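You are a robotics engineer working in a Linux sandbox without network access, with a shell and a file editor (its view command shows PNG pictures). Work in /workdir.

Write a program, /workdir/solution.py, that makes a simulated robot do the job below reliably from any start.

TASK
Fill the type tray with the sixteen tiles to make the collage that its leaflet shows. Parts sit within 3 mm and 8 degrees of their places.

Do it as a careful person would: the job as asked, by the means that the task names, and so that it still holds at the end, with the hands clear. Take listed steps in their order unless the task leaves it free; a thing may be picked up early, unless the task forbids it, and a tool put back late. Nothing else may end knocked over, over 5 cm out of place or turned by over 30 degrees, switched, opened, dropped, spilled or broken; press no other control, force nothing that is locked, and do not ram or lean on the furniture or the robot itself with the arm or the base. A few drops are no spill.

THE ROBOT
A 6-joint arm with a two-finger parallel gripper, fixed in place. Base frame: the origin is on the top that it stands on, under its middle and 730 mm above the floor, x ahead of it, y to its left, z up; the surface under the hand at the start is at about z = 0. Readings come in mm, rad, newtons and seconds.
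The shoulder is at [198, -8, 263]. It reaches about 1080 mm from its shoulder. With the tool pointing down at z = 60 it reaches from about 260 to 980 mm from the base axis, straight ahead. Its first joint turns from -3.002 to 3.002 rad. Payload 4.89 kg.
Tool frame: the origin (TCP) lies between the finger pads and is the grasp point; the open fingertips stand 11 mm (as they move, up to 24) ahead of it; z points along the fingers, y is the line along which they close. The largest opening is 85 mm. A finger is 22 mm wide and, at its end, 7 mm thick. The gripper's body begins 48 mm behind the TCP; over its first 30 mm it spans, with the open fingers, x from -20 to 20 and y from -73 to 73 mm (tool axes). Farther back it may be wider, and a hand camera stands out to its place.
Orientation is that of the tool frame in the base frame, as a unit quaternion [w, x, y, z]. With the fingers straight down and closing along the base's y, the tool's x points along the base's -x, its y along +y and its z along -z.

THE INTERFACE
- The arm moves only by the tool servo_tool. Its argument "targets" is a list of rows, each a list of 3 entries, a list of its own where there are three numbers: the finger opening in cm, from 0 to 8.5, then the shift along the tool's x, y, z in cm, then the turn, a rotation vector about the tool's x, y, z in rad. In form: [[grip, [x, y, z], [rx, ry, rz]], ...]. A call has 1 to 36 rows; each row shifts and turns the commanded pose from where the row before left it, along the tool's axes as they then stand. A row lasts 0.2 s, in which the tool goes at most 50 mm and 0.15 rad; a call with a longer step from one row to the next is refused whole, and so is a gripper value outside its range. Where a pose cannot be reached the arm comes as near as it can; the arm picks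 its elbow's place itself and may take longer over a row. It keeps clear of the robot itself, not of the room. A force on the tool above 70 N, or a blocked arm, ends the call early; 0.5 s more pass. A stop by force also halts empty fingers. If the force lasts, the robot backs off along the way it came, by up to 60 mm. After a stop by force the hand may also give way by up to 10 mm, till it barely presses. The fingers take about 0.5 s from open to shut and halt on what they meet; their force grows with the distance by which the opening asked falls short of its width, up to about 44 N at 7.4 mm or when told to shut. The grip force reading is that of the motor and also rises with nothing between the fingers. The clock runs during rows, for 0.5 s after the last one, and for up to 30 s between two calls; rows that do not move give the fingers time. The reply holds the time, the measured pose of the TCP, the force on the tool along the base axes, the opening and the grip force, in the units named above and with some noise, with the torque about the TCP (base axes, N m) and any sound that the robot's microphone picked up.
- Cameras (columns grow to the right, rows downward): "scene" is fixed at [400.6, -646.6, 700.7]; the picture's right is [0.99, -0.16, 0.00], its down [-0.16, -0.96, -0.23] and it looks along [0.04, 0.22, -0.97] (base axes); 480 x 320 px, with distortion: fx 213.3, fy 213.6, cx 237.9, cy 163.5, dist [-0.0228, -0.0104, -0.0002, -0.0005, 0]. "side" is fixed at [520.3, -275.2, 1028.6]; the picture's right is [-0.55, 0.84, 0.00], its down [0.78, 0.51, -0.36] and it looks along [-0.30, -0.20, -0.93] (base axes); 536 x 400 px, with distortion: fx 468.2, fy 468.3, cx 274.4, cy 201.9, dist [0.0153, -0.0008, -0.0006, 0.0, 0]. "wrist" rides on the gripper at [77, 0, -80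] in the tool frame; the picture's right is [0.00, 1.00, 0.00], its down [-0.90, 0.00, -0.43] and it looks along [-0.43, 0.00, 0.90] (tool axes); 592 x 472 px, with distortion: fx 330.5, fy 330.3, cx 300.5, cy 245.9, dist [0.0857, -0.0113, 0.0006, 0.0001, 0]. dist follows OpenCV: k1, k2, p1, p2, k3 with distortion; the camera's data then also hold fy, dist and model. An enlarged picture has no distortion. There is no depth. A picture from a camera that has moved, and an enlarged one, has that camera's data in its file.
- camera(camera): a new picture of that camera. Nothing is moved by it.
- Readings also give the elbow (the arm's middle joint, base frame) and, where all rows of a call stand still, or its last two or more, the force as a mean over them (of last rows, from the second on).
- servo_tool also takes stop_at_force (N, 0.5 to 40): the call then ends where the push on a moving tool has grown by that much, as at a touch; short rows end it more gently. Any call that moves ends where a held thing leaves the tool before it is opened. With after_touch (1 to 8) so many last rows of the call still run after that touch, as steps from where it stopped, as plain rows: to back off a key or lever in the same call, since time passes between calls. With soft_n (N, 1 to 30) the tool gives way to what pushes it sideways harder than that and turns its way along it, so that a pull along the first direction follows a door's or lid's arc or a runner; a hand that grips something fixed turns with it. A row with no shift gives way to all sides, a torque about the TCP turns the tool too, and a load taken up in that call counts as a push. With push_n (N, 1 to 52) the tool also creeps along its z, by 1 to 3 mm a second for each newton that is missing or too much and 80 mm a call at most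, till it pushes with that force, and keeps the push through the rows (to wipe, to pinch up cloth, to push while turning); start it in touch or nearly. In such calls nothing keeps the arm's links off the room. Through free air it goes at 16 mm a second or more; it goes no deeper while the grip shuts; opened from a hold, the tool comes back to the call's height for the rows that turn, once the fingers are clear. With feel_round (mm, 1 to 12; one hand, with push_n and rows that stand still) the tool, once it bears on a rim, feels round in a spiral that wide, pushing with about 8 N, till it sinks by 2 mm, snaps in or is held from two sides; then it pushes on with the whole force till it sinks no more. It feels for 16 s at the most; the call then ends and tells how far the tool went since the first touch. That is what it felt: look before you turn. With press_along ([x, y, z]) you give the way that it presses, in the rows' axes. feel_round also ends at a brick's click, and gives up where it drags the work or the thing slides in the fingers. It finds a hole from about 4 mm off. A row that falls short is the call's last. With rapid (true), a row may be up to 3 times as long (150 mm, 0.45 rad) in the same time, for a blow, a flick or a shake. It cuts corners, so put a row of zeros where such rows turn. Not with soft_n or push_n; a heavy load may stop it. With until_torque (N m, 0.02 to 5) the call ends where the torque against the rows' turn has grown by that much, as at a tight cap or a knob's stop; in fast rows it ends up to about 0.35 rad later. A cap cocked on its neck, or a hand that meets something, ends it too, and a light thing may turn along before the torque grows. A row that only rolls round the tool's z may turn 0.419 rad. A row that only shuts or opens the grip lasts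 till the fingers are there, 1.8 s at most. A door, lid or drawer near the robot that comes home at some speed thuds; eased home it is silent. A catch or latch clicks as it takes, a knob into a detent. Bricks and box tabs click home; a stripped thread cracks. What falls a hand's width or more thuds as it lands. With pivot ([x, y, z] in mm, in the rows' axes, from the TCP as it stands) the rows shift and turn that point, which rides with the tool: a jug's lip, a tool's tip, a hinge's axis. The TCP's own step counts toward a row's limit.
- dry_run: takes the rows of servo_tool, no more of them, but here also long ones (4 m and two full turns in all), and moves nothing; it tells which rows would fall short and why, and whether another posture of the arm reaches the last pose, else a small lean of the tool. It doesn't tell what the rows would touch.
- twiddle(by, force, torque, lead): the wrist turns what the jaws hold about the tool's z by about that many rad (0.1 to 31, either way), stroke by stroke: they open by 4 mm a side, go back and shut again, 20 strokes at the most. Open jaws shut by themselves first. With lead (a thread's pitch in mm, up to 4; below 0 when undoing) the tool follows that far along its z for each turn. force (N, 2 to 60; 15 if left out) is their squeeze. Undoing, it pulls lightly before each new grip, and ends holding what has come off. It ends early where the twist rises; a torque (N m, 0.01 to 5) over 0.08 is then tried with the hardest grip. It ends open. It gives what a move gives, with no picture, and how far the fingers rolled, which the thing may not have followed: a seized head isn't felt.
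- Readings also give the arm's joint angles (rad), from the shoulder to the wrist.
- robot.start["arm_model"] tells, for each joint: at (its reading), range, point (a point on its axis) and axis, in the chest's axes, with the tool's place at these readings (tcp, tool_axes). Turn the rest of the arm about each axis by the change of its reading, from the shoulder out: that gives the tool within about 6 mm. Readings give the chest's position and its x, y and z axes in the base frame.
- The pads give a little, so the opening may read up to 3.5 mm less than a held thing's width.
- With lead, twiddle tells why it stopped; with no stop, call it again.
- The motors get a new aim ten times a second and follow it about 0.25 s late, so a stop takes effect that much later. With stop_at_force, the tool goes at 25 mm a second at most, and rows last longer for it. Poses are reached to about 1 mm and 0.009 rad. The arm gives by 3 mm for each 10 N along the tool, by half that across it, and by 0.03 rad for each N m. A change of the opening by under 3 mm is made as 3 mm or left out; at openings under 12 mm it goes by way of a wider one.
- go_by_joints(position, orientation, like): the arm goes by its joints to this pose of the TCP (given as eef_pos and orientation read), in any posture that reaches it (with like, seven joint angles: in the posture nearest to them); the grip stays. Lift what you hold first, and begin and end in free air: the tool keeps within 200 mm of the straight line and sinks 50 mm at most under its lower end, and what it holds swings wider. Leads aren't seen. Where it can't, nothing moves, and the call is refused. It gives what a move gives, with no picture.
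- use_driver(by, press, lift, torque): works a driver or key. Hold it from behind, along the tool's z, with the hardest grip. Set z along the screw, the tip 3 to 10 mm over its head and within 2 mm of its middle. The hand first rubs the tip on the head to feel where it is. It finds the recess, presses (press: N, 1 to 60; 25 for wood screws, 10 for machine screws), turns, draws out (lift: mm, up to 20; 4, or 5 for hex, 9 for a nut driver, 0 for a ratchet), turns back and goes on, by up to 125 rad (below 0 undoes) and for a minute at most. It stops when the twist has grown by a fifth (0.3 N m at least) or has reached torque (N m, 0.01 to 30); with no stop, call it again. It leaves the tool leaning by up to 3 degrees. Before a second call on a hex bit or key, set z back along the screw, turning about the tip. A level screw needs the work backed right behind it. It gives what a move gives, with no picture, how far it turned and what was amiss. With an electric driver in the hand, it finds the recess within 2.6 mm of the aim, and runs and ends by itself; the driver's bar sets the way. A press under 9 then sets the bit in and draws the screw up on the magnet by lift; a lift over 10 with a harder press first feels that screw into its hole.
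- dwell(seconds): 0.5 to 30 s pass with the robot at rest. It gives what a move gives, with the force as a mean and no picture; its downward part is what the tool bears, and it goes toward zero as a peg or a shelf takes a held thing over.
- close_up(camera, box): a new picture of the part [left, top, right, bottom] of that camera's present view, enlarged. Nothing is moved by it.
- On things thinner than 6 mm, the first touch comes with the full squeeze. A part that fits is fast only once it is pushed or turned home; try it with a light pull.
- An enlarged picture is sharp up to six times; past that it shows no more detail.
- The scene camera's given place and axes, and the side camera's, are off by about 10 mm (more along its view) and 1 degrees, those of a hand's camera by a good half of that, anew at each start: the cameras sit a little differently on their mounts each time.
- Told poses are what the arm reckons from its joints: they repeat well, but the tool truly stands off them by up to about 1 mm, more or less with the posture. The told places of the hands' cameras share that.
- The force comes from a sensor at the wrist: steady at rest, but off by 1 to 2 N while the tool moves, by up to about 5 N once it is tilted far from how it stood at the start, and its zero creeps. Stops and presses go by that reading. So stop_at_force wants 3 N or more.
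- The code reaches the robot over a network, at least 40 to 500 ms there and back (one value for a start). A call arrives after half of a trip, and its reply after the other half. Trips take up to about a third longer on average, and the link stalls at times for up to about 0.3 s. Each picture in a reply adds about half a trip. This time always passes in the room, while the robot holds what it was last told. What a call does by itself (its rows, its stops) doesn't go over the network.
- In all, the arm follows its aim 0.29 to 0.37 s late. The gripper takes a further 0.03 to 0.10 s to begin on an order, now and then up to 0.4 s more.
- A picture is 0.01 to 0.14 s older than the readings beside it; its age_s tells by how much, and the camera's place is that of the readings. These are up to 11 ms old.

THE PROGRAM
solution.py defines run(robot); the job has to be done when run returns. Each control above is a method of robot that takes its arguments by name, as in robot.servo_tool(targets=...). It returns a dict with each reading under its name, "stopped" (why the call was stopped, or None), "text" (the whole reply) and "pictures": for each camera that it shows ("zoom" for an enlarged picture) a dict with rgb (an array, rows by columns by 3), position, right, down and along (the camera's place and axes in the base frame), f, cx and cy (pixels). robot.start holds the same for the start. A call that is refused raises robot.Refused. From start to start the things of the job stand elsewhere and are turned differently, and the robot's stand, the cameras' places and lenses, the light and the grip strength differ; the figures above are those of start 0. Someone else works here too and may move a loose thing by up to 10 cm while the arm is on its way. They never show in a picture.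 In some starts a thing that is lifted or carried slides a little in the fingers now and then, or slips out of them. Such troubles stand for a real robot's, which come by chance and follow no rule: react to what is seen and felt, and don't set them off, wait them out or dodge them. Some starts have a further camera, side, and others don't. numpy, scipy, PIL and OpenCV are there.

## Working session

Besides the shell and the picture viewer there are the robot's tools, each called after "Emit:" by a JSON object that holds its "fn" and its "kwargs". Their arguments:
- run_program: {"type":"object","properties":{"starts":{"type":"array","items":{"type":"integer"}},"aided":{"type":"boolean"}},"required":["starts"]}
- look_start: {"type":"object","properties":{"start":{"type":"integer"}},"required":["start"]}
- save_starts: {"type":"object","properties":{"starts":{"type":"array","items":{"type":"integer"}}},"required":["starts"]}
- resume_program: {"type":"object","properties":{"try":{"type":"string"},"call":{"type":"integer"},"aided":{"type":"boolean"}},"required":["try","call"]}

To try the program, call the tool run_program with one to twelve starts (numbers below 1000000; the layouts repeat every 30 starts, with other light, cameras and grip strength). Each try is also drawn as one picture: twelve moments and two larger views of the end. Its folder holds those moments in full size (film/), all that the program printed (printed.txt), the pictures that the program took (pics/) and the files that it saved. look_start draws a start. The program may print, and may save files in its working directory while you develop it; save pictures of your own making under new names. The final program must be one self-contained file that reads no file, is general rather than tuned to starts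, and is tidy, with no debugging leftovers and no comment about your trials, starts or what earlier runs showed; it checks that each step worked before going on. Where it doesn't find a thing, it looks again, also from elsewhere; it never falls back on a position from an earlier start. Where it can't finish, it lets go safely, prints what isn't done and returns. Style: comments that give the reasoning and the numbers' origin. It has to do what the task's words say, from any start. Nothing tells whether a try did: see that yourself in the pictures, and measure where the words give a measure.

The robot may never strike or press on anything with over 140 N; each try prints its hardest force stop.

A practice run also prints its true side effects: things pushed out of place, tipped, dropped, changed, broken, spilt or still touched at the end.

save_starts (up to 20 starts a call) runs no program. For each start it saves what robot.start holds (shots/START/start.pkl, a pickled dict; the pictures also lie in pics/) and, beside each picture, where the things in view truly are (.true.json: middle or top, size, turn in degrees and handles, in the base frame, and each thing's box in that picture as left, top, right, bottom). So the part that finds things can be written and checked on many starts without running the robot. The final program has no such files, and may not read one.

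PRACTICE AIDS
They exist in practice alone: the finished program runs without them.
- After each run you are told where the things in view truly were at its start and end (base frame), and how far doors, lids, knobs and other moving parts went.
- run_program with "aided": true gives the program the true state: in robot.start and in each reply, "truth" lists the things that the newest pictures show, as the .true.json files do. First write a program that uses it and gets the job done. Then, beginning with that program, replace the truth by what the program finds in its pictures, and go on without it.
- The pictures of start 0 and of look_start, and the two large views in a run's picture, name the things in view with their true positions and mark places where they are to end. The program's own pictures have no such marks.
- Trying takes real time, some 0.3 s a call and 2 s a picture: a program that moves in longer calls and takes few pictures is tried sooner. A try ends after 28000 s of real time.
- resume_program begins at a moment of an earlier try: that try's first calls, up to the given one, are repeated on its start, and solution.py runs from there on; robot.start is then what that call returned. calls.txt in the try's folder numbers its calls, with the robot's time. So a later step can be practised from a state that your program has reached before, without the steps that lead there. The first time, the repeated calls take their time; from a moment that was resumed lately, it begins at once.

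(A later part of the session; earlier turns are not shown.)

```bash
cd /workdir; cat src/25_room.py
```

```text
# -------------------------------------------------- seeing the board, leaflet and tray


def inside(x, y, width, depth):
    """How far points lie inside a centred rectangle; below 0 outside it."""
    return np.minimum(width / 2 - np.abs(x), depth / 2 - np.abs(y))


def locate(evidence, shape, radius, around, reach, cell, angles):
    """Slide and turn a flat shape over the plane of the pose `around`.

    evidence(points) and shape(x, y) are positive on the thing and negative beside it.
    Returns the pose where they agree best, and their agreement, which is 1 at most.
    """
    def plane(half):
        ticks = np.arange(-half, half + 1.0) * cell
        return np.meshgrid(ticks, ticks)

    half, slack = int(radius / cell), int(reach / cell)
    x, y = plane(half + slack)
    image = evidence(apply(around, np.dstack([x, y, 0 * x]))).astype(np.float32)
    x, y = plane(half)
    found = []
    for angle in np.asarray(angles) * DEG:
        cos, sin = polar(1, angle)
        weights = shape(cos * x + sin * y, cos * y - sin * x).astype(np.float32)
        _, score, _, spot = cv2.minMaxLoc(cv2.matchTemplate(image, weights, cv2.TM_CCORR))
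        found.append((score / np.abs(weights).sum(), angle, spot))
    score, angle, spot = max(found)
    return around @ pose_of(np.append((np.array(spot) - slack) * cell, 0), turn(Z * angle)), score


def find_board(views, around=None):
    """The board is the large rectangle with green all round it. Its frame has x along
    it and y away from the robot. Without `around` it is sought all round the robot."""
    band = 50 if around is None else 20

    def shape(x, y):
        depth = inside(x, y, *BOARD_SIZE)
        return np.clip(depth / 4, -1, 1) * (np.abs(depth) < band)

    def evidence(points):
        return np.clip(sum(view.not_green(points) for view in views), -1, 1)

    search = ((pose_of(Z * BOARD_TOP), 900, 10, np.arange(0, 180, 2)) if around is None else
              (around, 60, 2.5, np.arange(-4, 4.1, 0.33)))
    board, score = locate(evidence, shape, norm(BOARD_SIZE) / 2 + band, *search)
    return (board if board[:3, 1] @ board[:3, 3] > 0 else board @ spun(Z * np.pi)), score


def find_leaflet(view, board):
    """The leaflet's foot is a white strip on the green behind the board. Its frame lies
    in the middle of that foot, with y away from the board."""
    def shape(x, y):
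        depth = np.minimum(LEAFLET_SIZE[0] / 2 - np.abs(x), y)
        return np.clip(depth / 3, -1, 1) * (np.abs(depth) < 15) * (y < 35)

    def evidence(points):
        return view.not_green(points) * (apply(inv(board), points)[..., 1] > BOARD_SIZE[1] / 2 + 4)

    behind = board @ pose_of((0, BOARD_SIZE[1] / 2, -BOARD_TOP))
    return locate(evidence, shape, 235, behind, 150, 2.5, np.arange(-15, 15.1, 0.5))


def white_of(view, board):
    """The colour of the board, which covers more of its outline than all that is on it."""
    spots = apply(board, grid(range(-340, 341, 10), range(-140, 141, 10), (0,)))
    colours = sample(view.colours, (view.project(spots[view.sees(spots)])[None] - 0.5) / 2)[0]
    return np.median(colours[colours[:, 2] > np.percentile(colours[:, 2], 35)], axis=0)


def tray_edges(tiles, view, pose):
    """The tray's outline against the board, and the rims of its empty pockets."""
    eye = apply(inv(pose), view.eye)
    top, foot, rims = Edges(), Edges(), Edges()
    top.add_rectangle((0, 0, 0), *TRAY_SIZE, "tray")
    top.keep(lambda points, outward: ((points - eye) * outward).sum(axis=1) > 0)
    foot.add_rectangle(-Z * TRAY_HEIGHT, *TRAY_SIZE, "tray", weight=0.1)  # blurred by its shadow
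    foot.keep(lambda points, outward: ((points - eye) * outward).sum(axis=1) < 0)
    for tile in tiles:
        if not tile.seated:
            rims.add_rectangle((*tile.pocket[:2], 0), *tile.pocket[2:], None, outward=-1)
    top.rows += foot.rows + rims.rows
    return top


def fit_tray(view, tiles, pose, stages, stiffness):
    """Fit the tray near a pose, leaving out what the tiles in it hide there."""
    clear = view.open.copy()
    for tile in tiles:
        if tile.seated:
            for points, _ in tile.parts:
                view.cover(apply(pose @ tile.seat, points), 1.0)
    fitted = align(view, pose, lambda *at: tray_edges(tiles, *at), stages, stiffness)
    view.open = clear
    return fitted


# Stiffnesses for align: a thing that may be anywhere, and one that lies level.
FREE = (0.01, 0.01, 0.01, 3, 3, 3)
LEVEL = (0.01, 0.01, 0.3, 3e4, 3e4, 3)
TRAY_ROUGH = ((9, True), (5, True), (3, True), (2, False), (1.5, False), (1, False))
TRAY_FINE = ((1.8, False), (1.2, False), (0.8, False))


def find_tray(view, tiles, around, reach, angles):
    """Seek the tray by its brown within `reach` of a pose, at these angles to it. Only
    the pockets tell its two ways round apart, so both are fitted if both are asked for."""
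    def shape(x, y):
        depth = inside(x, y, *TRAY_SIZE)
        weights = np.clip(depth / 3, -1, 1) * (np.abs(depth) < 20)
        for tile in tiles:
            px, py, width, length = tile.pocket
            weights *= ~(tile.seated & (inside(x - px, y - py, width, length) > 0))
        return weights

    rough, _ = locate(lambda points: view.votes("tray", view.project(points)), shape,
                      norm(TRAY_SIZE) / 2 + 20, around, reach, 3, angles)
    ways = [rough, rough @ spun(Z * np.pi)] if np.ptp(angles) > 170 else [rough]
    return max((fit_tray(view, tiles, way, TRAY_ROUGH, LEVEL) for way in ways), key=lambda f: f[1])


def calibrate(sights, tray):
    """The hand camera's mount and the tray's pose that agree best with pairs of a
    tool pose and the tray's pose as the camera saw it from there."""
    corners = box(*TRAY_SIZE, 0, 0)[::2] * 0.6

    def misses(x):
        mount, pose = TOLD_MOUNT @ nudge(x[:6]), tray @ nudge(x[6:])
        # A fit is good to 0.3 mm across the line of sight and to 0.6 mm along it.
        seen = [(apply(inv(tool @ mount) @ pose, corners) - apply(sight, corners)) / (0.3, 0.3, 0.6)
                for tool, sight in sights]
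        return np.concatenate([np.ravel(seen), x[:6] / (8, 8, 8, 0.01, 0.01, 0.01),
                               [(pose[2, 3] - RIM) / 0.4], pose[2, :2] / 0.002])

    fit = least_squares(misses, np.zeros(12), loss="soft_l1", x_scale=[1, 1, 1, .01, .01, .01] * 2)
    return TOLD_MOUNT @ nudge(fit.x[:6]), tray @ nudge(fit.x[6:])


# ------------------------------------------------------------- what is in the way


class Solid:
    """A convex thing in the base frame."""

    def __init__(self, points):
        self.points = points
        self.low, self.high = points.min(axis=0), points.max(axis=0)
        self.planes = np.unique(ConvexHull(points).equations.round(3), axis=0)

    def distance(self, points):
        """The distance of points from the farthest face; below 0 inside."""
        return (points @ self.planes[:, :3].T + self.planes[:, 3]).max(axis=1)


def clearance(balls, solids, enough=20.0):
    """The least room, up to `enough`, between balls (x, y, z, radius) and solids."""
    centres, reach = balls[:, :3], balls[:, 3:] + enough
    low, high = centres - reach, centres + reach
    lowest, highest = low.min(axis=0), high.max(axis=0)
    for solid in solids:
        if (lowest < solid.high).all() and (highest > solid.low).all():
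            near = ((low < solid.high) & (high > solid.low)).all(axis=1)
            if near.any():
                enough = min(enough, (solid.distance(centres[near]) - balls[near, 3]).min())
    return enough


def slab(height):
    """All that lies below a height."""
    return Solid(box(4000, 4000, -500, height))


class Room:
    """Where the board, the leaflet, the tray and the tiles are thought to be."""

    def __init__(self):
        self.board = self.leaflet = self.tray = None
        self.tiles = make_tiles()

    def move_tray(self, pose):
        self.tray = pose
        for tile in self.tiles:
            if tile.seated:
                tile.pose = pose @ tile.seat

    def tall_things(self):
        """The robot's foot plate and the leaflet on its stand: they also hide things."""
        things = [skin((-150, -217, 0), (148, 217, 100), 60)]
        if self.leaflet is not None:
            width, length = LEAFLET_SIZE
            top = polar(length, np.pi / 2 - LEAFLET_LEAN)
            side = [share * np.array(top) for share in np.linspace(0, 1, 6)] + [(LEAFLET_STAND, 0)]
            things.append(apply(self.leaflet, np.array(
                [(x, y, z) for x in np.linspace(-width / 2, width / 2, 8) for y, z in side])))
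        return things

    def solids(self, without=None):
        """Everything that the hand must keep off, but for one tile."""
        shapes = self.tall_things() + [apply(self.board, box(*BOARD_SIZE, -BOARD_TOP, 0))]
        # The table ends at walls, behind the board and past its far end.
        length, depth = np.array(BOARD_SIZE) / 2 + WALL_GAP
        far = np.sign(self.board[:3, 0] @ self.board[:3, 3])
        for offset in (Y * (depth + 1000), X * far * (length + 1000)):
            shapes.append(apply(self.board, box(2000, 2000, 0, 2000) + offset))
        if self.tray is not None:
            shapes.append(apply(self.tray, box(*TRAY_SIZE, -TRAY_HEIGHT, 0)))
            handle = box(*HANDLE_SIZE, -TRAY_HEIGHT, -6) - Y * (TRAY_SIZE[1] + HANDLE_SIZE[1]) / 2
            shapes.append(apply(self.tray, handle))
        for tile in self.tiles:
            if tile is not without and tile.pose is not None:
                shapes += [apply(tile.pose, points) for points, _ in tile.parts]
        return [slab(0)] + [Solid(points) for points in shapes]

    def levels(self, point):
        """The heights at which a tile can rest there; near the board's edge, both."""
        if inside(*apply(inv(self.tray), point)[:2], *TRAY_SIZE) > 0:
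            return BOARD_TOP, RIM - POCKET_DEPTH, RIM
        depth = inside(*apply(inv(self.board), point)[:2], *BOARD_SIZE)
        return (BOARD_TOP,) if depth > 4 else (0,) if depth < -4 else (0, BOARD_TOP)

    def settle(self, tile, pose, eye):
        """One picture tells a tile's distance only to 4 per cent, so slide it along the
        line of sight onto what it rests on. Lying on an edge tilts it by 11 degrees or more."""
        centre = tile.centre(pose)
        if tilt(pose) < 7 * DEG:
            axes = turn(np.cross(pose[:3, 2], Z)) @ pose[:3, :3]
            pose = pose_of(centre - axes @ tile.middle, axes)
            foot = pose[:3, 3]
        else:
            foot = min(apply(pose, tile.points), key=lambda point: point[2])
        sight = centre - eye
        share = min(((level - foot[2]) / sight[2] for level in self.levels(foot)), key=abs)
        return shifted(pose, sight * share) if abs(share) < 0.045 else pose

    def free_spots(self, tile):
        """A few places on the board where a tile would have the most room, in easy reach."""
        others = [Solid(apply(self.tray, box(*TRAY_SIZE, -TRAY_HEIGHT, 0)))] + [
            Solid(apply(other.pose, other.points)) for other in self.tiles
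            if other is not tile and other.pose is not None]
        spots = apply(self.board, grid(range(-320, 321, 16), range(-116, 101, 12), (0,)))
        room = np.min([solid.distance(spots + Z * 6) for solid in others], axis=0)
        score = np.minimum(room, 100) - 0.2 * np.maximum(np.abs(norm(spots, axis=1) - 580) - 130, 0)
        chosen = []
        for k in np.argsort(-score):
            if room[k] > tile.radius + 8 and all(norm(spots[k] - spot) > 90 for spot in chosen):
                chosen.append(spots[k])
        return chosen[:4]
```

```bash
cd /workdir; cat src/30_arm.py
```

```text
# ----------------------------------------------------------------------- the arm

DOWN = np.diag([-1.0, 1.0, -1.0])  # the tool pointing down
JOINTS = [0, 1, 3, 4, 5, 6]  # of the seven that are told, the third never turns
ROW_SHIFT, ROW_TURN, ROWS = 36, 0.125, 36  # a row may go 50 mm and 0.15 rad; 36 to a call


def between(start, end, step):
    """Poses from one pose to another on a straight line, `step` apart at most."""
    distance, angle = gap(start, end)
    count = int(max(distance / step, angle / ROW_TURN)) + 1
    vector = turn_vector(inv(start) @ end)
    return [pose_of(start[:3, 3] + share * (end - start)[:3, 3], start[:3, :3] @ turn(share * vector))
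            for share in np.arange(1, count + 1) / count]


class Arm:
    """The robot's readings, its kinematics and its moves."""

    def __init__(self, robot):
        self.robot = robot
        model, chest = robot.start["arm_model"], np.array(robot.start["chest position"])
        self.rest, self.limits = np.array(model["at"])[JOINTS], np.array(model["range"])[JOINTS]
        self.points = np.array(model["point"])[JOINTS] + chest
        self.axes = unit(np.array(model["axis"])[JOINTS])
        self.tool = pose_of(model["tcp"] + chest,
                            Rotation.from_matrix(np.transpose(model["tool_axes"])).as_matrix())
        self.asked = WIDE_OPEN
        self.read(robot.start)
        self.aim = self.pose  # the pose that the motors were last told

    def read(self, reply):
        """Take the readings of a reply; tell whether the call ran to its end."""
        w, x, y, z = reply["orientation"]
        self.pose = pose_of(reply["eef_pos"], Rotation.from_quat([x, y, z, w]).as_matrix())
        self.joints = np.array(reply["joint angles"])[JOINTS]
        self.opening = reply["opening"]
        return not reply["stopped"]

    def forward(self, joints):
        """The tool's pose, and each joint's point and axis."""
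        chain, points, axes = np.eye(4), [], []
        for point, axis, angle in zip(self.points, self.axes, joints - self.rest):
            points.append(apply(chain, point))
            axes.append(chain[:3, :3] @ axis)
            spin = turn(axis * angle)
            chain = chain @ pose_of(point - spin @ point, spin)
        return chain @ self.tool, np.array(points), np.array(axes)

    def solve(self, pose, near=None):
        """The joint angles for a pose, elbow up, or None. They keep off their limits,
        as the model is rough, and off the stretched elbow and wrist, where moves are."""
        if near is None:
            x, y = (pose[:3, 3] - 242 * pose[:3, 2] - self.points[0])[:2]  # the wrist
            joints = np.array([np.arctan2(y, x) - 0.3, 0.5, 1.7, 2.2, 1.57, 0])
            reached, _, axes = self.forward(joints)
            joints[5] = turn_vector(pose @ inv(reached)) @ axes[5]
        else:
            joints = near.copy()
        for _ in range(25):
            reached, points, axes = self.forward(joints)
            miss = np.append((pose - reached)[:3, 3] / 300, turn_vector(pose @ inv(reached)))
            if np.abs(miss).max() < 3e-4:
                if near is None:
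                    joints[5] = (joints[5] + np.pi) % (2 * np.pi) - np.pi
                spare = np.minimum(joints - self.limits[:, 0], self.limits[:, 1] - joints)
                sound = spare.min() > 0.08 and spare[2] > 0.3 and np.sin(joints[4]) > 0.25
                return joints if sound else None
            slopes = np.vstack([np.cross(axes, reached[:3, 3] - points).T / 300, axes.T])
            step = np.linalg.solve(slopes.T @ slopes + 1e-4 * np.eye(6), slopes.T @ miss)
            joints += step / max(1, np.abs(step).max() / 0.5)
        return None

    def wrist_balls(self, joints):
        """Balls round the forearm's end and the three wrist joints."""
        tool, points, _ = self.forward(joints)
        return balls([(points[2] + 2 * points[3]) / 3, points[3], points[4], apply(tool, -242 * Z)], 66)

    def sweep(self, start, end):
        """Poses between two (pose, joints) pairs: the TCP goes straight, and the tool turns
        as the joints would turn it, which is never through the end of the wrist's roll."""
        (a, from_joints), (b, to_joints) = start, end

        def at(share):
            axes = self.forward(from_joints + share * (to_joints - from_joints))[0][:3, :3]
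            return pose_of(a[:3, 3] + share * (b - a)[:3, 3], axes)

        probes = [at(share) for share in np.linspace(0, 1, 7)]
        angle = 6 * max(gap(*pair)[1] for pair in zip(probes, probes[1:]))
        count = int(max(gap(a, b)[0] / ROW_SHIFT, angle / ROW_TURN)) + 1
        return [at(k / count) for k in range(1, count)] + [b]

    def rows(self, poses):
        steps = [inv(a) @ b for a, b in zip([self.aim, *poses], poses)]
        return [[self.asked / 10, (step[:3, 3] / 10).tolist(), turn_vector(step).tolist()]
                for step in steps]

    def reaches(self, poses):
        """Ask the robot, which knows its own body, whether it can go through these poses."""
        picks = np.unique(np.linspace(0, len(poses) - 1, ROWS).round().astype(int))
        try:
            reply = self.robot.dry_run(targets=self.rows([poses[k] for k in picks]))
        except self.robot.Refused:
            return False
        return "would fall short" not in reply["text"]

    def follow(self, poses, **options):
        """Go through these poses and let the arm settle; tell whether nothing stopped it."""
        rows = self.rows([*poses, poses[-1]])
        done = all(self.read(self.robot.servo_tool(targets=rows[k:k + ROWS], **options))
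                   for k in range(0, len(rows), ROWS))
        aim = poses[-1] if done else min(
            [self.aim, *poses], key=lambda pose: np.dot(gap(pose, self.pose), (1, 200)))
        # Rows add up, so the aim is reckoned along. The joints stick, which scatters the
        # tool about its aim by half a millimetre; chasing that would only widen the scatter.
        error = np.append((inv(aim) @ self.pose)[:3, 3], turn_vector(inv(aim) @ self.pose))
        scatter = np.repeat((0.6, 0.007), 3)
        self.aim = aim @ nudge(error - 0.8 * np.clip(error, -scatter, scatter))
        return done

    def lines(self, *legs, **options):
        """Go straight to one pose after another; each leg is a pose and the mm of a row."""
        poses = [self.aim]
        for goal, step in legs:
            poses += between(poses[-1], goal, step)
        return self.follow(poses[1:], **options)

    def grip(self, opening):
        self.asked = opening
        self.follow([self.aim] * 2)


# ------------------------------------------------------------------------ grasps

PAD_DEPTH = 8  # the pads' middle lies this far behind the fingertips
STAND_OFF = 55  # from this far back the camera sees a whole tile past the fingers


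class Grasp:
    """A way to hold a tile: the tool's pose in the tile's frame.

    The jaws close along `angle` from the tile's x, on its ornament or on its base, and
    `pitch` leans the tool about that line; above 0 it raises the camera. On the base
    they take the middle or, `shallow`, the end that is towards the hand.
    """

    def __init__(self, tile, angle, pitch, on_base=False, shallow=False):
        self.angle, self.pitch, self.on_base, self.shallow = angle, pitch, on_base, shallow
        lowest = 2 if on_base else tile.tip_height
        axes = turn(Z * (angle - 90) * DEG) @ DOWN
        spans = np.vstack([points for points, _ in tile.parts if points[:, 2].max() > lowest + 1]) @ axes
        low, high = spans.min(axis=0), spans.max(axis=0)
        self.width = high[1] - low[1]
        # A leaning finger's lower corner, 11 mm from its middle, is kept at that height.
        cos, sin = polar(1, pitch * DEG)
        height = lowest + 11 * abs(sin) + PAD_DEPTH * max(cos, 0)
        spot = axes @ (shallow * np.sign(sin) * (low[0] + 2), (low[1] + high[1]) / 2, -height)
        self.pose = (pose_of(spot, axes @ turn(Y * pitch * DEG))
                     @ pose_of(Z * (PAD_DEPTH - tip_reach(self.width))))


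def grasps(tile, pitches, on_base=False, shallow=False):
    angles = (0, 90) if on_base else tile.jaw_angles
    return [Grasp(tile, angle + flip, pitch, on_base, shallow)
            for angle in angles for flip in (0, 180) for pitch in pitches]


def backed(tool, by):
    """A tool pose drawn back along the fingers."""
    return tool @ pose_of(-Z * by)


def lean(tool):
    """How far the tool is from pointing down."""
    return np.pi - tilt(tool)


def cheapest_first(options, extra_cost):
    """Yield options in the order of their whole cost. Each comes with a first cost;
    extra_cost(option) is slow, so it is only asked when needed. It may be infinite."""
    queue = [(cost, k, False, option) for k, (cost, option) in enumerate(options)]
    heapq.heapify(queue)
    while queue:
        cost, k, whole, option = heapq.heappop(queue)
        if whole:
            yield option
        elif (extra := extra_cost(option)) < np.inf:
            heapq.heappush(queue, (cost + extra, k, True, option))
```

```bash
cd /workdir; cat src/40_job.py
```

```text
# ------------------------------------------------------------- moving and looking

CARRY = RIM + 40  # the lowest height to travel at: ornaments stand up to 29 mm over the rim
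SURE, LIKELY = 0.55, 0.3  # Sighting qualities; a wrong tile or pose mostly stays under 0.25


class Upset(Exception):
    """Something isn't as it was thought to be; it takes a new look before going on."""


class Stuck(Exception):
    """The job can't go on."""


class Robot:
    """The arm and its camera in the room: going places safely, and looking."""

    def __init__(self, robot):
        self.robot, self.arm, self.room = robot, Arm(robot), Room()
        self.mount, self.white = TOLD_MOUNT, None
        self.lens = View(robot.start["pictures"]["wrist"])
        # The tile in the hand, its pose in the tool's frame, and its width between the pads.
        self.load = self.held = self.width = None

    def holding(self):
        """Whether the opening is that of the grasp; the pads give by up to 3.5 mm."""
        return -6 < self.arm.opening - self.width < 4

    def check_load(self):
        if self.load is not None and not self.holding():
            raise Upset("the tile has slipped out")

    def body(self):
        """Balls on the hand and on what it holds, in the tool's frame."""
        if self.load is None:
            return hand_balls(self.arm.asked)
        return np.vstack([hand_balls(self.arm.opening), balls(apply(self.held, self.load.points), 0)])

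    def raised(self, tool, body, height):
        return shifted(tool, Z * max(0, height - apply(tool, body[:, :3])[:, 2].min()))

    def route(self, goal):
        """Poses that lead to a goal: straight up, across and straight down, or None.

        Nothing here overhangs, so the upright legs are as free as their lower ends. Where
        the way across is blocked it leads by the board's front half, or higher up.
        """
        arm, body = self.arm, self.body()
        solids = self.room.solids(without=self.load)
        hub = apply(self.room.board, -60 * Y)

        def inward(tool):
            way = (hub - tool[:3, 3]) * (1, 1, 0)
            return shifted(tool, unit(way) * min(norm(way), 150))

        def across(corners):
            stations = [(corners[0], arm.solve(corners[0], arm.joints))]
            stations += [(corner, arm.solve(corner)) for corner in corners[1:]]
            if any(joints is None for _, joints in stations):
                return None
            poses, joints = [], stations[0][1]
            needed = min(12, *(clearance(moved(corners[k], body), solids) - 1 for k in (0, -1)))
            for start, end in zip(stations, stations[1:]):
                for pose in arm.sweep(start, end):
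                    joints = arm.solve(pose, joints)
                    if joints is None or clearance(np.vstack([moved(pose, body), arm.wrist_balls(joints)]),
                                                   solids + [slab(CARRY - 18)]) < needed:
                        return None
                    poses.append(pose)
                poses.append(end[0])  # a row of rest keeps the arm from cutting the corner
            return poses

        for height, detour in itertools.product((CARRY, CARRY + 70, 330), (False, True)):
            a, b = self.raised(arm.aim, body, height), self.raised(goal, body, height)
            poses = across([a, inward(a), inward(b), b] if detour else [a, b])
            if poses:
                return between(arm.aim, a, 25) + [a] + poses + between(b, goal, 20)
        return None

    def go(self, goal, then=()):
        """Go to a pose from which the poses `then` are in reach too. False if there is no way."""
        self.check_load()
        poses = self.route(goal)
        if poses is None or not self.arm.reaches(poses + list(then)):
            return False
        if not self.arm.follow(poses):
            raise Upset("the arm was stopped on its way")
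        self.check_load()
        return True

    def free(self, tool, solids, body, margin):
        """Whether the arm reaches a pose, and keeps a margin there."""
        if clearance(moved(tool, body), solids) < margin:
            return False
        joints = self.arm.solve(tool)
        return joints is not None and clearance(self.arm.wrist_balls(joints), solids) > 5

    def view(self, point=None, radius=None):
        """A picture from the hand: all of it, or enlarged to a radius about a point."""
        camera = self.lens.pose = self.arm.pose @ self.mount
        if point is None:
            picture = self.robot.camera(camera="wrist")["pictures"]["wrist"]
        else:
            size = np.array(self.lens.shape[::-1])
            half = size / 2 * np.clip(2 * radius * self.lens.scale(point) / size[1], 1 / 6, 0.98)
            middle = np.clip(self.lens.project(point), half, size - half)
            corners = np.concatenate([middle - half, middle + half]).round().astype(int)
            picture = self.robot.close_up(camera="wrist", box=corners.tolist())["pictures"]["zoom"]
        view = View(picture, camera, self.white)
        for low, high in finger_boxes(self.arm.opening):  # they look 2 mm shorter than they feel
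            view.cover(apply(backed(self.arm.pose, 2), skin(low, high, 15)), 1.0)
        return view

    def look_from(self, point, distance, slant=(0, 0), roll=None, off_axis=12):
        """Bring the camera to a distance from a point, which it then sees `off_axis` degrees
        above the picture's middle. It stands as nearly as it can at this slant (degrees
        along the base's x and y) with its picture's right at this roll, or as it is now."""
        if roll is None:
            roll = np.arctan2(*self.arm.pose[1::-1, 1])
        solids, body = self.room.solids(without=self.load), self.body()
        slants = [slant, (0, 0)] + [polar(s, a * DEG) for s in (15, 30, 42) for a in range(0, 360, 45)]
        options = []
        for (x, y), change in itertools.product(slants, range(-150, 181, 30)):
            tip = turn(np.array([-y, x, 0]) * DEG)
            axes = tip @ turn(Z * (roll + change * DEG)) @ turn(X * (180 - off_axis) * DEG)
            options.append((norm(np.subtract((x, y), slant)) + abs(change) / 6,
                            pose_of(point + tip[:, 2] * distance, axes) @ inv(self.mount)))
        screens = [Solid(points) for points in self.room.tall_things()]

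        def blocked(tool):
            sight = balls(np.linspace(point, apply(tool, self.mount[:3, 3]), 12)[1:], 0)
            fine = clearance(sight, screens) > 5 and self.free(tool, solids + [slab(CARRY - 18)], body, 15)
            return 0 if fine else np.inf

        return any(self.go(tool) for tool in itertools.islice(cheapest_first(options, blocked), 12))


class Scout(Robot):
    """Finding the board, the leaflet, the tray and the tiles."""

    def overview(self, attempt):
        """A picture of the whole board, with the leaflet at the top, clear of the fingers.
        At 500 mm it spans 900 mm. Further attempts look from other sides."""
        board = self.room.board
        slant = polar(12 * (attempt > 0), attempt * 2.1)
        if not self.look_from(board[:3, 3], 500, slant, np.arctan2(*board[1::-1, 0]), off_axis=4):
            raise Stuck("there is no way to look over the board")
        return self.view()

    def find_room(self):
        room, pictures = self.room, self.robot.start["pictures"]
        room.board, score = find_board([View(picture) for picture in pictures.values()])
        for attempt in range(4):
            # A board in plain view scores 0.5 to 0.8, the table's edge alone about 0.35.
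            if score < 0.42:
                fresh = [self.robot.camera(camera=name)["pictures"][name] for name in pictures]
                room.board, score = find_board([View(picture) for picture in fresh])
            # Until the leaflet is seen, all that lies behind the board is taken for it.
            room.leaflet = room.board @ pose_of((0, BOARD_SIZE[1] / 2 + 10, -BOARD_TOP))
            view, tool = self.overview(attempt), self.arm.pose
            room.board, score = find_board([view], room.board)
            if score < 0.42:
                continue
            view.white = self.white = white_of(view, room.board)
            tray, support = find_tray(view, room.tiles, shifted(room.board, Z * TRAY_HEIGHT),
                                      330, np.arange(0, 180, 3))
            room.leaflet, leaflet_score = find_leaflet(view, room.board)
            if support > 0.35 and leaflet_score > 0.4:
                room.move_tray(tray)
                if self.calibrate_camera():
                    view.pose = tool @ self.mount
                    room.board, _ = find_board([view], room.board)
                    room.leaflet, _ = find_leaflet(view, room.board)
                    return
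        raise Stuck("the board, the leaflet and the tray were not all found")

    def calibrate_camera(self):
        """Find where the hand camera truly sits: it is told only to 6 mm. Rolling the hand
        over the tray shows its place sideways, and slanting it, along its view."""
        room, sights = self.room, []
        along = np.arctan2(*room.board[1::-1, 0])
        for slant, heading, roll in ((0, 0, 0), (35, 180, 60), (35, 270, 90), (0, 0, 180), (35, 0, 180),
                                     (35, 270, 180), (35, 180, 180), (20, 0, 270)):
            if not self.look_from(room.tray[:3, 3], 240, polar(slant, along + heading * DEG),
                                  along + roll * DEG, off_axis=8):
                continue
            view = self.view()
            tray, support = find_tray(view, room.tiles, room.tray, 120, np.arange(-30, 31, 2))
            tray, support = fit_tray(view, room.tiles, tray, TRAY_FINE, FREE)
            if support < 0.5:
                continue
            if gap(tray, room.tray)[0] > (30 if len(sights) < 3 else 12):
                sights = []  # the tray was moved
            sights.append((self.arm.pose, inv(view.pose) @ tray))
            self.mount, tray = calibrate(sights, tray)
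            room.move_tray(tray)
        return len(sights) >= 5

    def track_tray(self, view):
        """Fit the tray to a view, where it was or up to 150 mm off; tell whether it is seen."""
        room = self.room
        if self.load is not None:
            view.cover(apply(self.arm.pose @ self.held, self.load.points), 3)
        tray, support = fit_tray(view, room.tiles, room.tray, TRAY_FINE, LEVEL)
        if support < 0.65:
            found = find_tray(view, room.tiles, room.tray, 150, np.arange(-60, 61, 2))
            tray, support = max((tray, support), found, key=lambda fit: fit[1])
        if support > 0.5:
            room.move_tray(tray)
        return support > 0.5

    def find_tray_again(self):
        for attempt in range(4):
            slant = polar(15 * (attempt > 0), attempt * 2.1)
            if self.look_from(self.room.tray[:3, 3], 330, slant) and self.track_tray(self.view()):
                return
        raise Stuck("the tray is not to be found")

    def sight(self, tile, view, centre, spread):
        """Seek a tile in a view; return the quality and the pose, set on what is under it."""
        found = [seek_tile(tile, view, centre, spread)]
        if RIM in self.room.levels(centre):
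            found.append(seek_tile(tile.sunk(), view, centre, spread, attitudes(tile)[:24 // tile.fits]))
        best = max(found, key=lambda sighting: sighting.quality)
        return best.quality * best.shown ** 2, self.room.settle(tile, best.pose, view.eye)

    def survey_view(self, point, slant):
        """An enlarged view, 300 mm across, with what is no loose tile blanked out."""
        if not self.look_from(point, 340, slant):
            return None
        view = self.view(point, 150)
        for points in self.room.tall_things():
            view.cover(points[points[:, 2] > 40])  # a tile at their foot stays in view
        for tile in self.room.tiles:
            if tile.seated:
                view.cover(apply(tile.pose, tile.points))
        return view

    def spot_tiles(self, tiles, views):
        """Set the poses of these tiles to what the views show, or to None. A part of one
        tile can pass for another, so it takes a sure fit to claim a place that is taken."""
        claims = []
        for tile in tiles:
            tile.pose = None
            spots = [(score, k, spot) for k, view in enumerate(views) for score, spot in likely_spots(tile, view)]
            for _, k, spot in sorted(spots, key=lambda entry: -entry[0])[:5]:
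                quality, pose = self.sight(tile, views[k], spot, 22)
                claims.append((quality, tile, pose))
                if quality > SURE + 0.05:
                    break
        for quality, tile, pose in sorted(claims, key=lambda claim: -claim[0]):
            crowded = any(norm(other.centre() - tile.centre(pose)) < 0.4 * (min(other.size[:2]) + min(tile.size[:2]))
                          for other in self.room.tiles if other.pose is not None and other is not self.load)
            if tile.pose is None and quality > (SURE if crowded else LIKELY):
                tile.pose = pose

    def survey(self, attempt=0):
        """Look over the board and 130 mm round it for all loose tiles. Further attempts
        look from other sides, and further out."""
        room = self.room
        slant = polar(20 * (attempt > 0), attempt * 2.1)
        xs, ys = ((-345, -115, 115, 345), (-125, 110)) if attempt % 2 == 0 else (
            (-460, -230, 0, 230, 460), (-290, -50, 170))
        points = [apply(room.board, np.array([x, y, 0])) for k, y in enumerate(ys) for x in xs[::(-1) ** k]]
        views = [view for point in points if (view := self.survey_view(point, slant))]
        loose = [tile for tile in room.tiles if not tile.seated and tile is not self.load]
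        self.spot_tiles(loose, views)

    def find_tile(self, tile, near=None):
        """Seek a tile round where it was last, then all over the table."""
        tile.pose = None
        for attempt in range(2 if near is not None else 0):
            view = self.survey_view(near, polar(20 * attempt, 3.0))
            self.spot_tiles([tile], [view] if view else [])
            if tile.pose is not None:
                return
        for attempt in range(4):
            self.find_tray_again()
            self.survey(attempt)
            if tile.pose is not None:
                return
        raise Stuck(f"the {tile.name} tile is not to be found")

    def inspect(self, tile, attempt=0):
        """Look at a tile from close by, and seek it further off if it isn't there."""
        centre = tile.centre()
        slant = polar(12 + 14 * (attempt > 0), 3.0 + attempt * 2.1)
        if self.look_from(centre, 200, slant, off_axis=18):
            view = self.view(centre, tile.radius + 35)
            quality, pose = self.sight(tile, view, centre, 35)
            if quality > LIKELY:
                tile.pose = pose
                return
        self.find_tile(tile, centre)
```

```bash
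cd /workdir; cat src/50_job.py
```

```text
# ----------------------------------------------------------- picking and placing

RELEASE = 5  # the fingers open by so much to let go; less than 3 mm isn't done reliably
# Stiffnesses for align: a tile that is roughly as it was gripped, and one flat in its pocket.
HELD = (0.01, 0.01, 0.01, 10, 10, 10)
SEATED = (0.01, 0.01, 100, 3e4, 3e4, 3)


class Handler(Scout):
    """Taking a tile, and setting it into its pocket or down on the board."""

    def room_cost(self, tool, opening, solids):
        """The cost of the fingers coming down to a pose: 0 with 2.5 mm to spare."""
        body = hand_balls(opening)
        room = min(clearance(moved(backed(tool, by), body), solids) for by in (0, 12, 28, STAND_OFF))
        return np.inf if room < 0.5 else 2 * max(0, 2.5 - room)

    def pick_cost(self, tool, grasp, solids):
        """The cost of a pick, and the opening for it: the wider, the more it forgives."""
        cost, opening = min((self.room_cost(tool, grasp.width + spare, solids) + price, grasp.width + spare)
                            for spare, price in ((20, 0), (12, 1), (7, 3)))
        if cost < np.inf and not all(self.free(pose, solids, hand_balls(opening), 0) for pose in (
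                tool, backed(tool, STAND_OFF), shifted(tool, Z * CARRY))):
            cost = np.inf
        return cost, opening

    def place_cost(self, tool, width, solids):
        """The cost of bringing a tile of this width to a pose, and of letting go there."""
        cost = self.room_cost(tool, width + RELEASE, solids)
        return cost if cost < np.inf and self.free(tool, solids, hand_balls(width), 0) else np.inf

    def direct_picks(self, tile):
        """Picks, best first, after which the tile can go straight into its pocket."""
        solids, options = self.room.solids(without=tile), []
        for grasp in grasps(tile, (0, 10, -10, 20, -20, 30, -30)):
            # The camera sees a held tile best with the tool upright; and as the rows fill from
            # the back and from the right, it sees the most pockets from the left.
            cost = (grasp.pitch / 15) ** 2 + {90: 0, 270: 0.7, 180: 1, 0: 1.5}.get(grasp.angle, 2.2)
            for spin in tile.alike():
                slant = lean(tile.pose @ spin @ grasp.pose)
                if slant < 65 * DEG:
                    options.append((cost + 0.3 * (slant / (20 * DEG)) ** 2, (grasp, spin)))

        @functools.cache
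        def seat_cost(grasp):
            return self.place_cost(self.room.tray @ tile.seat @ grasp.pose, grasp.width, solids)

        def extra(option):
            grasp, spin = option
            if seat_cost(grasp) == np.inf:
                return np.inf
            return seat_cost(grasp) + self.pick_cost(tile.pose @ spin @ grasp.pose, grasp, solids)[0]

        return cheapest_first(options, extra)

    def relay_picks(self, tile):
        """Picks, best first, to set a tile down elsewhere: the nearer the tool is to the
        tile's own upright, the more upright the tile can be set down."""
        solids, every = self.room.solids(without=tile), range(-170, 181, 10)
        choice = grasps(tile, every, True) + grasps(tile, every, True, True) + grasps(tile, range(-90, 91, 10))
        options = [(abs(grasp.pitch) / 10 + lean(tile.pose @ grasp.pose) / (25 * DEG)
                    + 1.5 * (not grasp.on_base) + grasp.shallow, (grasp, np.eye(4)))
                   for grasp in choice if lean(tile.pose @ grasp.pose) < 70 * DEG]
        return cheapest_first(options, lambda option: self.pick_cost(
            tile.pose @ option[0].pose, option[0], solids)[0])

    def approach(self, tile, picks):
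        """Bring the open fingers to stand off from a tile. Returns the grasp, or None."""
        solids = self.room.solids(without=tile)
        for grasp, spin in itertools.islice(picks, 8):
            tool = tile.pose @ spin @ grasp.pose
            self.arm.asked = self.pick_cost(tool, grasp, solids)[1]
            if self.go(backed(tool, STAND_OFF), then=[tool, shifted(tool, Z * CARRY)]):
                tile.pose = tile.pose @ spin
                return grasp
        return None

    def take(self, tile, grasp):
        """Grip and lift a tile. It may have been moved meanwhile, so a last look comes first;
        False if that calls for another plan."""
        arm, planned = self.arm, tile.pose
        quality, pose = self.sight(tile, self.view(tile.centre(), tile.radius + 18), tile.centre(), 16)
        if quality < LIKELY:
            raise Upset("the tile is not where it was")
        tile.pose = tile.nearest(pose, planned)
        distance, angle = gap(tile.pose, planned)
        tool = tile.pose @ grasp.pose
        if distance > 12 or angle > 15 * DEG or self.room_cost(
                tool, arm.asked, self.room.solids(without=tile)) == np.inf:
            return False
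        arm.lines((backed(tool, 36), 10))
        if not arm.lines((tool, 5), stop_at_force=5):
            # Fingertips that land on the base are less than 3 mm short, and grip all the same.
            if gap(arm.pose, tool)[0] > 3:
                arm.lines((backed(arm.aim, STAND_OFF), 10))
                raise Upset("the fingers met something")
            arm.lines((backed(arm.aim, 1.5), 1))
        arm.grip(0)
        self.load, self.held, self.width = tile, inv(grasp.pose), grasp.width
        if not self.holding():
            self.let_go()
            raise Upset("the grip did not take")
        arm.lines((shifted(arm.aim, Z * 16), 5))
        return True

    def let_go(self):
        """Open a little and draw back along the fingers."""
        arm, tile = self.arm, self.load
        tile.pose, self.load = arm.pose @ self.held, None
        arm.grip(min(max(arm.opening, self.width) + RELEASE, WIDE_OPEN))
        arm.lines((backed(arm.aim, 15), 5), (backed(arm.aim, STAND_OFF), 14))

    def measure_load(self):
        """Measure how the tile sits in the fingers, where it may have slid or swung."""
        tile, tool = self.load, self.arm.pose
        expected = tool @ self.held
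        view = self.view(tile.centre(expected), tile.radius + 8)
        found = Sighting(tile, view, expected, ROUGH[1:] + FINE[1:], HELD)
        if found.quality < SURE:
            swings = [turn(tool[:3, 1] * swing * DEG) @ turn(tool[:3, 2] * roll * DEG) @ expected[:3, :3]
                      for swing in range(-60, 61, 12) for roll in (-15, 0, 15)]
            other = seek_tile(tile, view, tile.centre(expected), 12, swings)
            found = other if other.quality > found.quality + 0.08 else found
        if found.quality > LIKELY:
            self.held = inv(tool) @ tile.nearest(found.pose, expected, tile.fits)
        return found.quality > LIKELY

    def over_pocket(self, height):
        """The tool's pose that has the held tile's underside this high over its pocket's rim."""
        return self.room.tray @ pose_of(Z * (POCKET_DEPTH + height)) @ self.load.seat @ inv(self.held)

    def line_up(self):
        """Hover over the pocket, and measure tray and tile from that one pose: the errors of
        the arm and of the camera's mount then cancel. False if the tile can't go in so."""
        for _ in range(4):
            if not self.go(self.over_pocket(CARRY - RIM), then=[self.over_pocket(-POCKET_DEPTH)]):
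                return False
            if not self.track_tray(self.view()):
                self.find_tray_again()
                continue
            if not self.measure_load() or self.place_cost(
                    self.over_pocket(-POCKET_DEPTH), self.width, self.room.solids(without=self.load)) == np.inf:
                return False
            distance, angle = gap(self.arm.pose, self.over_pocket(CARRY - RIM))
            if distance < 8 and angle < 6 * DEG:
                return True
        return False

    def depth(self):
        """How far the held tile's underside is below the rim."""
        return -apply(inv(self.room.tray) @ self.arm.pose, self.held[:3, 3])[2]

    def lower_in(self):
        """Lower the held tile into its pocket by feel; tell whether it went in.

        A stop takes effect 0.25 s late, so the rows near the rim are short. Brushing a wall
        is enough for the first stop; a firmer push then takes the tile on to the floor.
        """
        arm, floor = self.arm, self.over_pocket(-POCKET_DEPTH - 0.5)
        arm.lines((self.over_pocket(30), 5), (self.over_pocket(3), 5), (floor, 1.2), stop_at_force=5)
        if -1.5 < self.depth() < POCKET_DEPTH - 2:
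            arm.lines((floor, 1.2), stop_at_force=12)
        self.check_load()
        return self.depth() > POCKET_DEPTH - 3

    def seat(self):
        """Set the held tile into its pocket. False, still holding it, if it won't go in."""
        for _ in range(4):
            if not self.line_up():
                return False
            if self.lower_in():
                self.let_go()
                return True
            self.arm.lines((shifted(self.arm.aim, Z * 12), 4))
        return False

    def set_down(self):
        """Set the held tile down on a free spot, as upright as the hand can get it.

        Let go within 25 degrees of upright, a tile rights itself. If that is out of reach it
        is laid on its side with its ornament towards the robot, for another turn.
        """
        tile, arm = self.load, self.arm
        solids, options = self.room.solids(without=tile), []
        hinge = unit(np.cross(self.held[:3, 2], -Z) + 1e-3 * Y) @ self.held[:3, :3]  # in the tile's frame
        for k, spot in enumerate(self.room.free_spots(tile)):
            for tip, heading in itertools.product((0, 12, 25, 95), range(0, 360, 30)):
                pose = spun(Z * heading * DEG) @ spun(-hinge * tip * DEG)
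                lowest = apply(pose, tile.points)[:, 2].min()
                pose = shifted(pose, spot - tile.centre(pose) * (1, 1, 0) - Z * lowest)
                away = pose[:3, 2] @ unit(spot) if tip > 90 else 0
                tool = pose @ inv(self.held)
                options.append((k / 2 + tip / 6 + lean(tool) / (30 * DEG) + 3 * away
                                + gap(tool, arm.pose)[1] / 6, tool))
        places = cheapest_first(options, lambda tool: self.place_cost(tool, self.width, solids))
        for tool in itertools.islice(places, 12):
            if self.go(shifted(tool, Z * 45), then=[tool, backed(tool, STAND_OFF)]):
                arm.lines((shifted(tool, Z * 8), 5), (shifted(tool, -Z * 6), 1.5), stop_at_force=4)
                self.let_go()
                return
        raise Stuck(f"there is no place to set the {tile.name} tile down")


# ----------------------------------------------------------------------- the job


class Job(Handler):
    """The tiles one after another, with what it takes when a step doesn't work."""

    def sits(self, tile, view):
        """Whether a view shows the tile down in its pocket, and turned as in the leaflet. One
        on the rim stands 10 mm higher, which a slanting view shows as a shift of several mm."""
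        seat = self.room.tray @ tile.seat
        ways = [Sighting(tile.sunk(), view, seat @ spun(Z * 2 * np.pi * k / tile.fits), FINE, SEATED)
                for k in range(tile.fits // tile.symmetry)]
        scores = [way.support + way.base + way.top for way in ways]
        distance, angle = gap(ways[0].pose, seat)
        return ways[0].quality > LIKELY and distance < 2 and angle < 4 * DEG and scores[0] > max(scores) - 0.05

    def confirm(self, tile, from_here=False):
        """Look whether a tile sits: from where the hand is, if asked, then from two sides."""
        point = apply(self.room.tray @ tile.seat, tile.middle)
        tile.seated = from_here and self.sits(tile, self.view(point, tile.radius + 10))
        for heading in (-90, 180):
            slant = self.room.tray[:2, :2] @ polar(22, heading * DEG)
            if not tile.seated and self.look_from(point, 200, slant, off_axis=18):
                tile.seated = self.track_tray(self.view()) and self.sits(tile, self.view(point, tile.radius + 10))
        if tile.seated:
            tile.pose = self.room.tray @ tile.seat

    def relay(self, tile):
        """Move a tile to a free spot and look how it lies there. False if it can't be taken."""
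        grasp = self.approach(tile, self.relay_picks(tile))
        if grasp and self.take(tile, grasp):
            self.arm.lines((self.raised(self.arm.aim, self.body(), CARRY), 15))
            self.check_load()
            self.measure_load()
            self.set_down()
            self.inspect(tile)
        return grasp is not None

    def make_room(self, tile, attempt):
        """No grasp suits a tile. Look again, and every other time move its nearest neighbour."""
        others = [other for other in self.room.tiles
                  if other is not tile and other.pose is not None and not other.seated]
        for other in sorted(others, key=lambda other: norm(other.centre() - tile.centre()))[:3 * (attempt % 2)]:
            if norm(other.centre() - tile.centre()) < 130 and self.relay(other):
                break
        self.inspect(tile, attempt)

    def recover(self, tile, thorough):
        """After an upset: set down what is still held, and find out anew how things lie."""
        if self.load is not None and self.holding():
            self.set_down()
        elif self.load is not None:
            fallen, self.load = self.load, None
            self.arm.grip(self.width + RELEASE)
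            self.find_tile(fallen, np.append(self.arm.pose[:2, 3], RIM))
        if thorough:
            self.find_tray_again()
            self.survey()
        if tile.pose is not None:
            self.inspect(tile)

    def step(self, tile, attempt):
        """Do the next thing that brings a tile nearer to its pocket."""
        if tile.pose is None:
            self.find_tile(tile)
        seat = self.room.tray @ tile.seat
        if gap(tile.nearest(tile.pose, seat), seat) < (3, 0) and attempt % 2:
            self.confirm(tile)
            if tile.seated:
                return
        grasp = self.approach(tile, self.direct_picks(tile))
        if grasp is None:
            if not self.relay(tile):
                self.make_room(tile, attempt)
        elif self.take(tile, grasp):
            if self.seat():
                self.confirm(tile, from_here=True)
            else:
                self.set_down()
            if not tile.seated:
                self.inspect(tile, attempt)

    def fit_in(self, tile):
        """Get one tile into its pocket, with as many new looks and grips as it takes."""
        upsets, pending = 0, False
        for attempt in range(16):
            try:
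                if pending:
                    self.recover(tile, thorough=upsets % 3 == 2)
                    pending = False
                self.step(tile, attempt)
            except Upset:
                upsets, pending = upsets + 1, True
            if tile.seated:
                return
        raise Stuck(f"the {tile.name} tile does not get into its pocket")

    def review(self):
        """Look over the full tray, half by half; a tile in doubt gets a look of its own."""
        room, doubtful = self.room, list(self.room.tiles)
        self.find_tray_again()
        for side in (1, -1):
            point = apply(room.tray, X * side * 58)
            if self.look_from(point, 260, room.tray[:2, :2] @ (-side * 20, -10), off_axis=15):
                view = self.view(point, 82)
                doubtful = [tile for tile in doubtful if tile.pocket[0] * side < 0 or not self.sits(tile, view)]
        for tile in doubtful:
            self.confirm(tile)
            if not tile.seated:
                self.inspect(tile)

    def work(self):
        self.find_room()
        self.survey()
        for _ in range(3):
            for tile in self.room.tiles:
                if not tile.seated:
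                    self.fit_in(tile)
            self.review()
            if all(tile.seated for tile in self.room.tiles):
                return

    def stand_clear(self):
        """Leave nothing in the hand, and the hand well above everything."""
        arm = self.arm
        if self.load is not None and self.holding():
            try:
                self.set_down()
            except (Stuck, Upset):
                arm.lines((shifted(arm.aim, -Z * arm.aim[2, 3]), 3), stop_at_force=4)
                self.let_go()
        self.load = None
        arm.lines((self.raised(arm.aim, self.body(), CARRY + 70), 20))
        arm.grip(WIDE_OPEN)


def run(robot):
    job = Job(robot)
    try:
        job.work()
    except (Stuck, Upset, robot.Refused) as reason:
        print(f"Stopped: {reason}.")
    job.stand_clear()
    left = [tile.name for tile in job.room.tiles if not tile.seated]
    print("Not in the tray: " + ", ".join(left) if left else "All sixteen tiles sit in the tray.")
```

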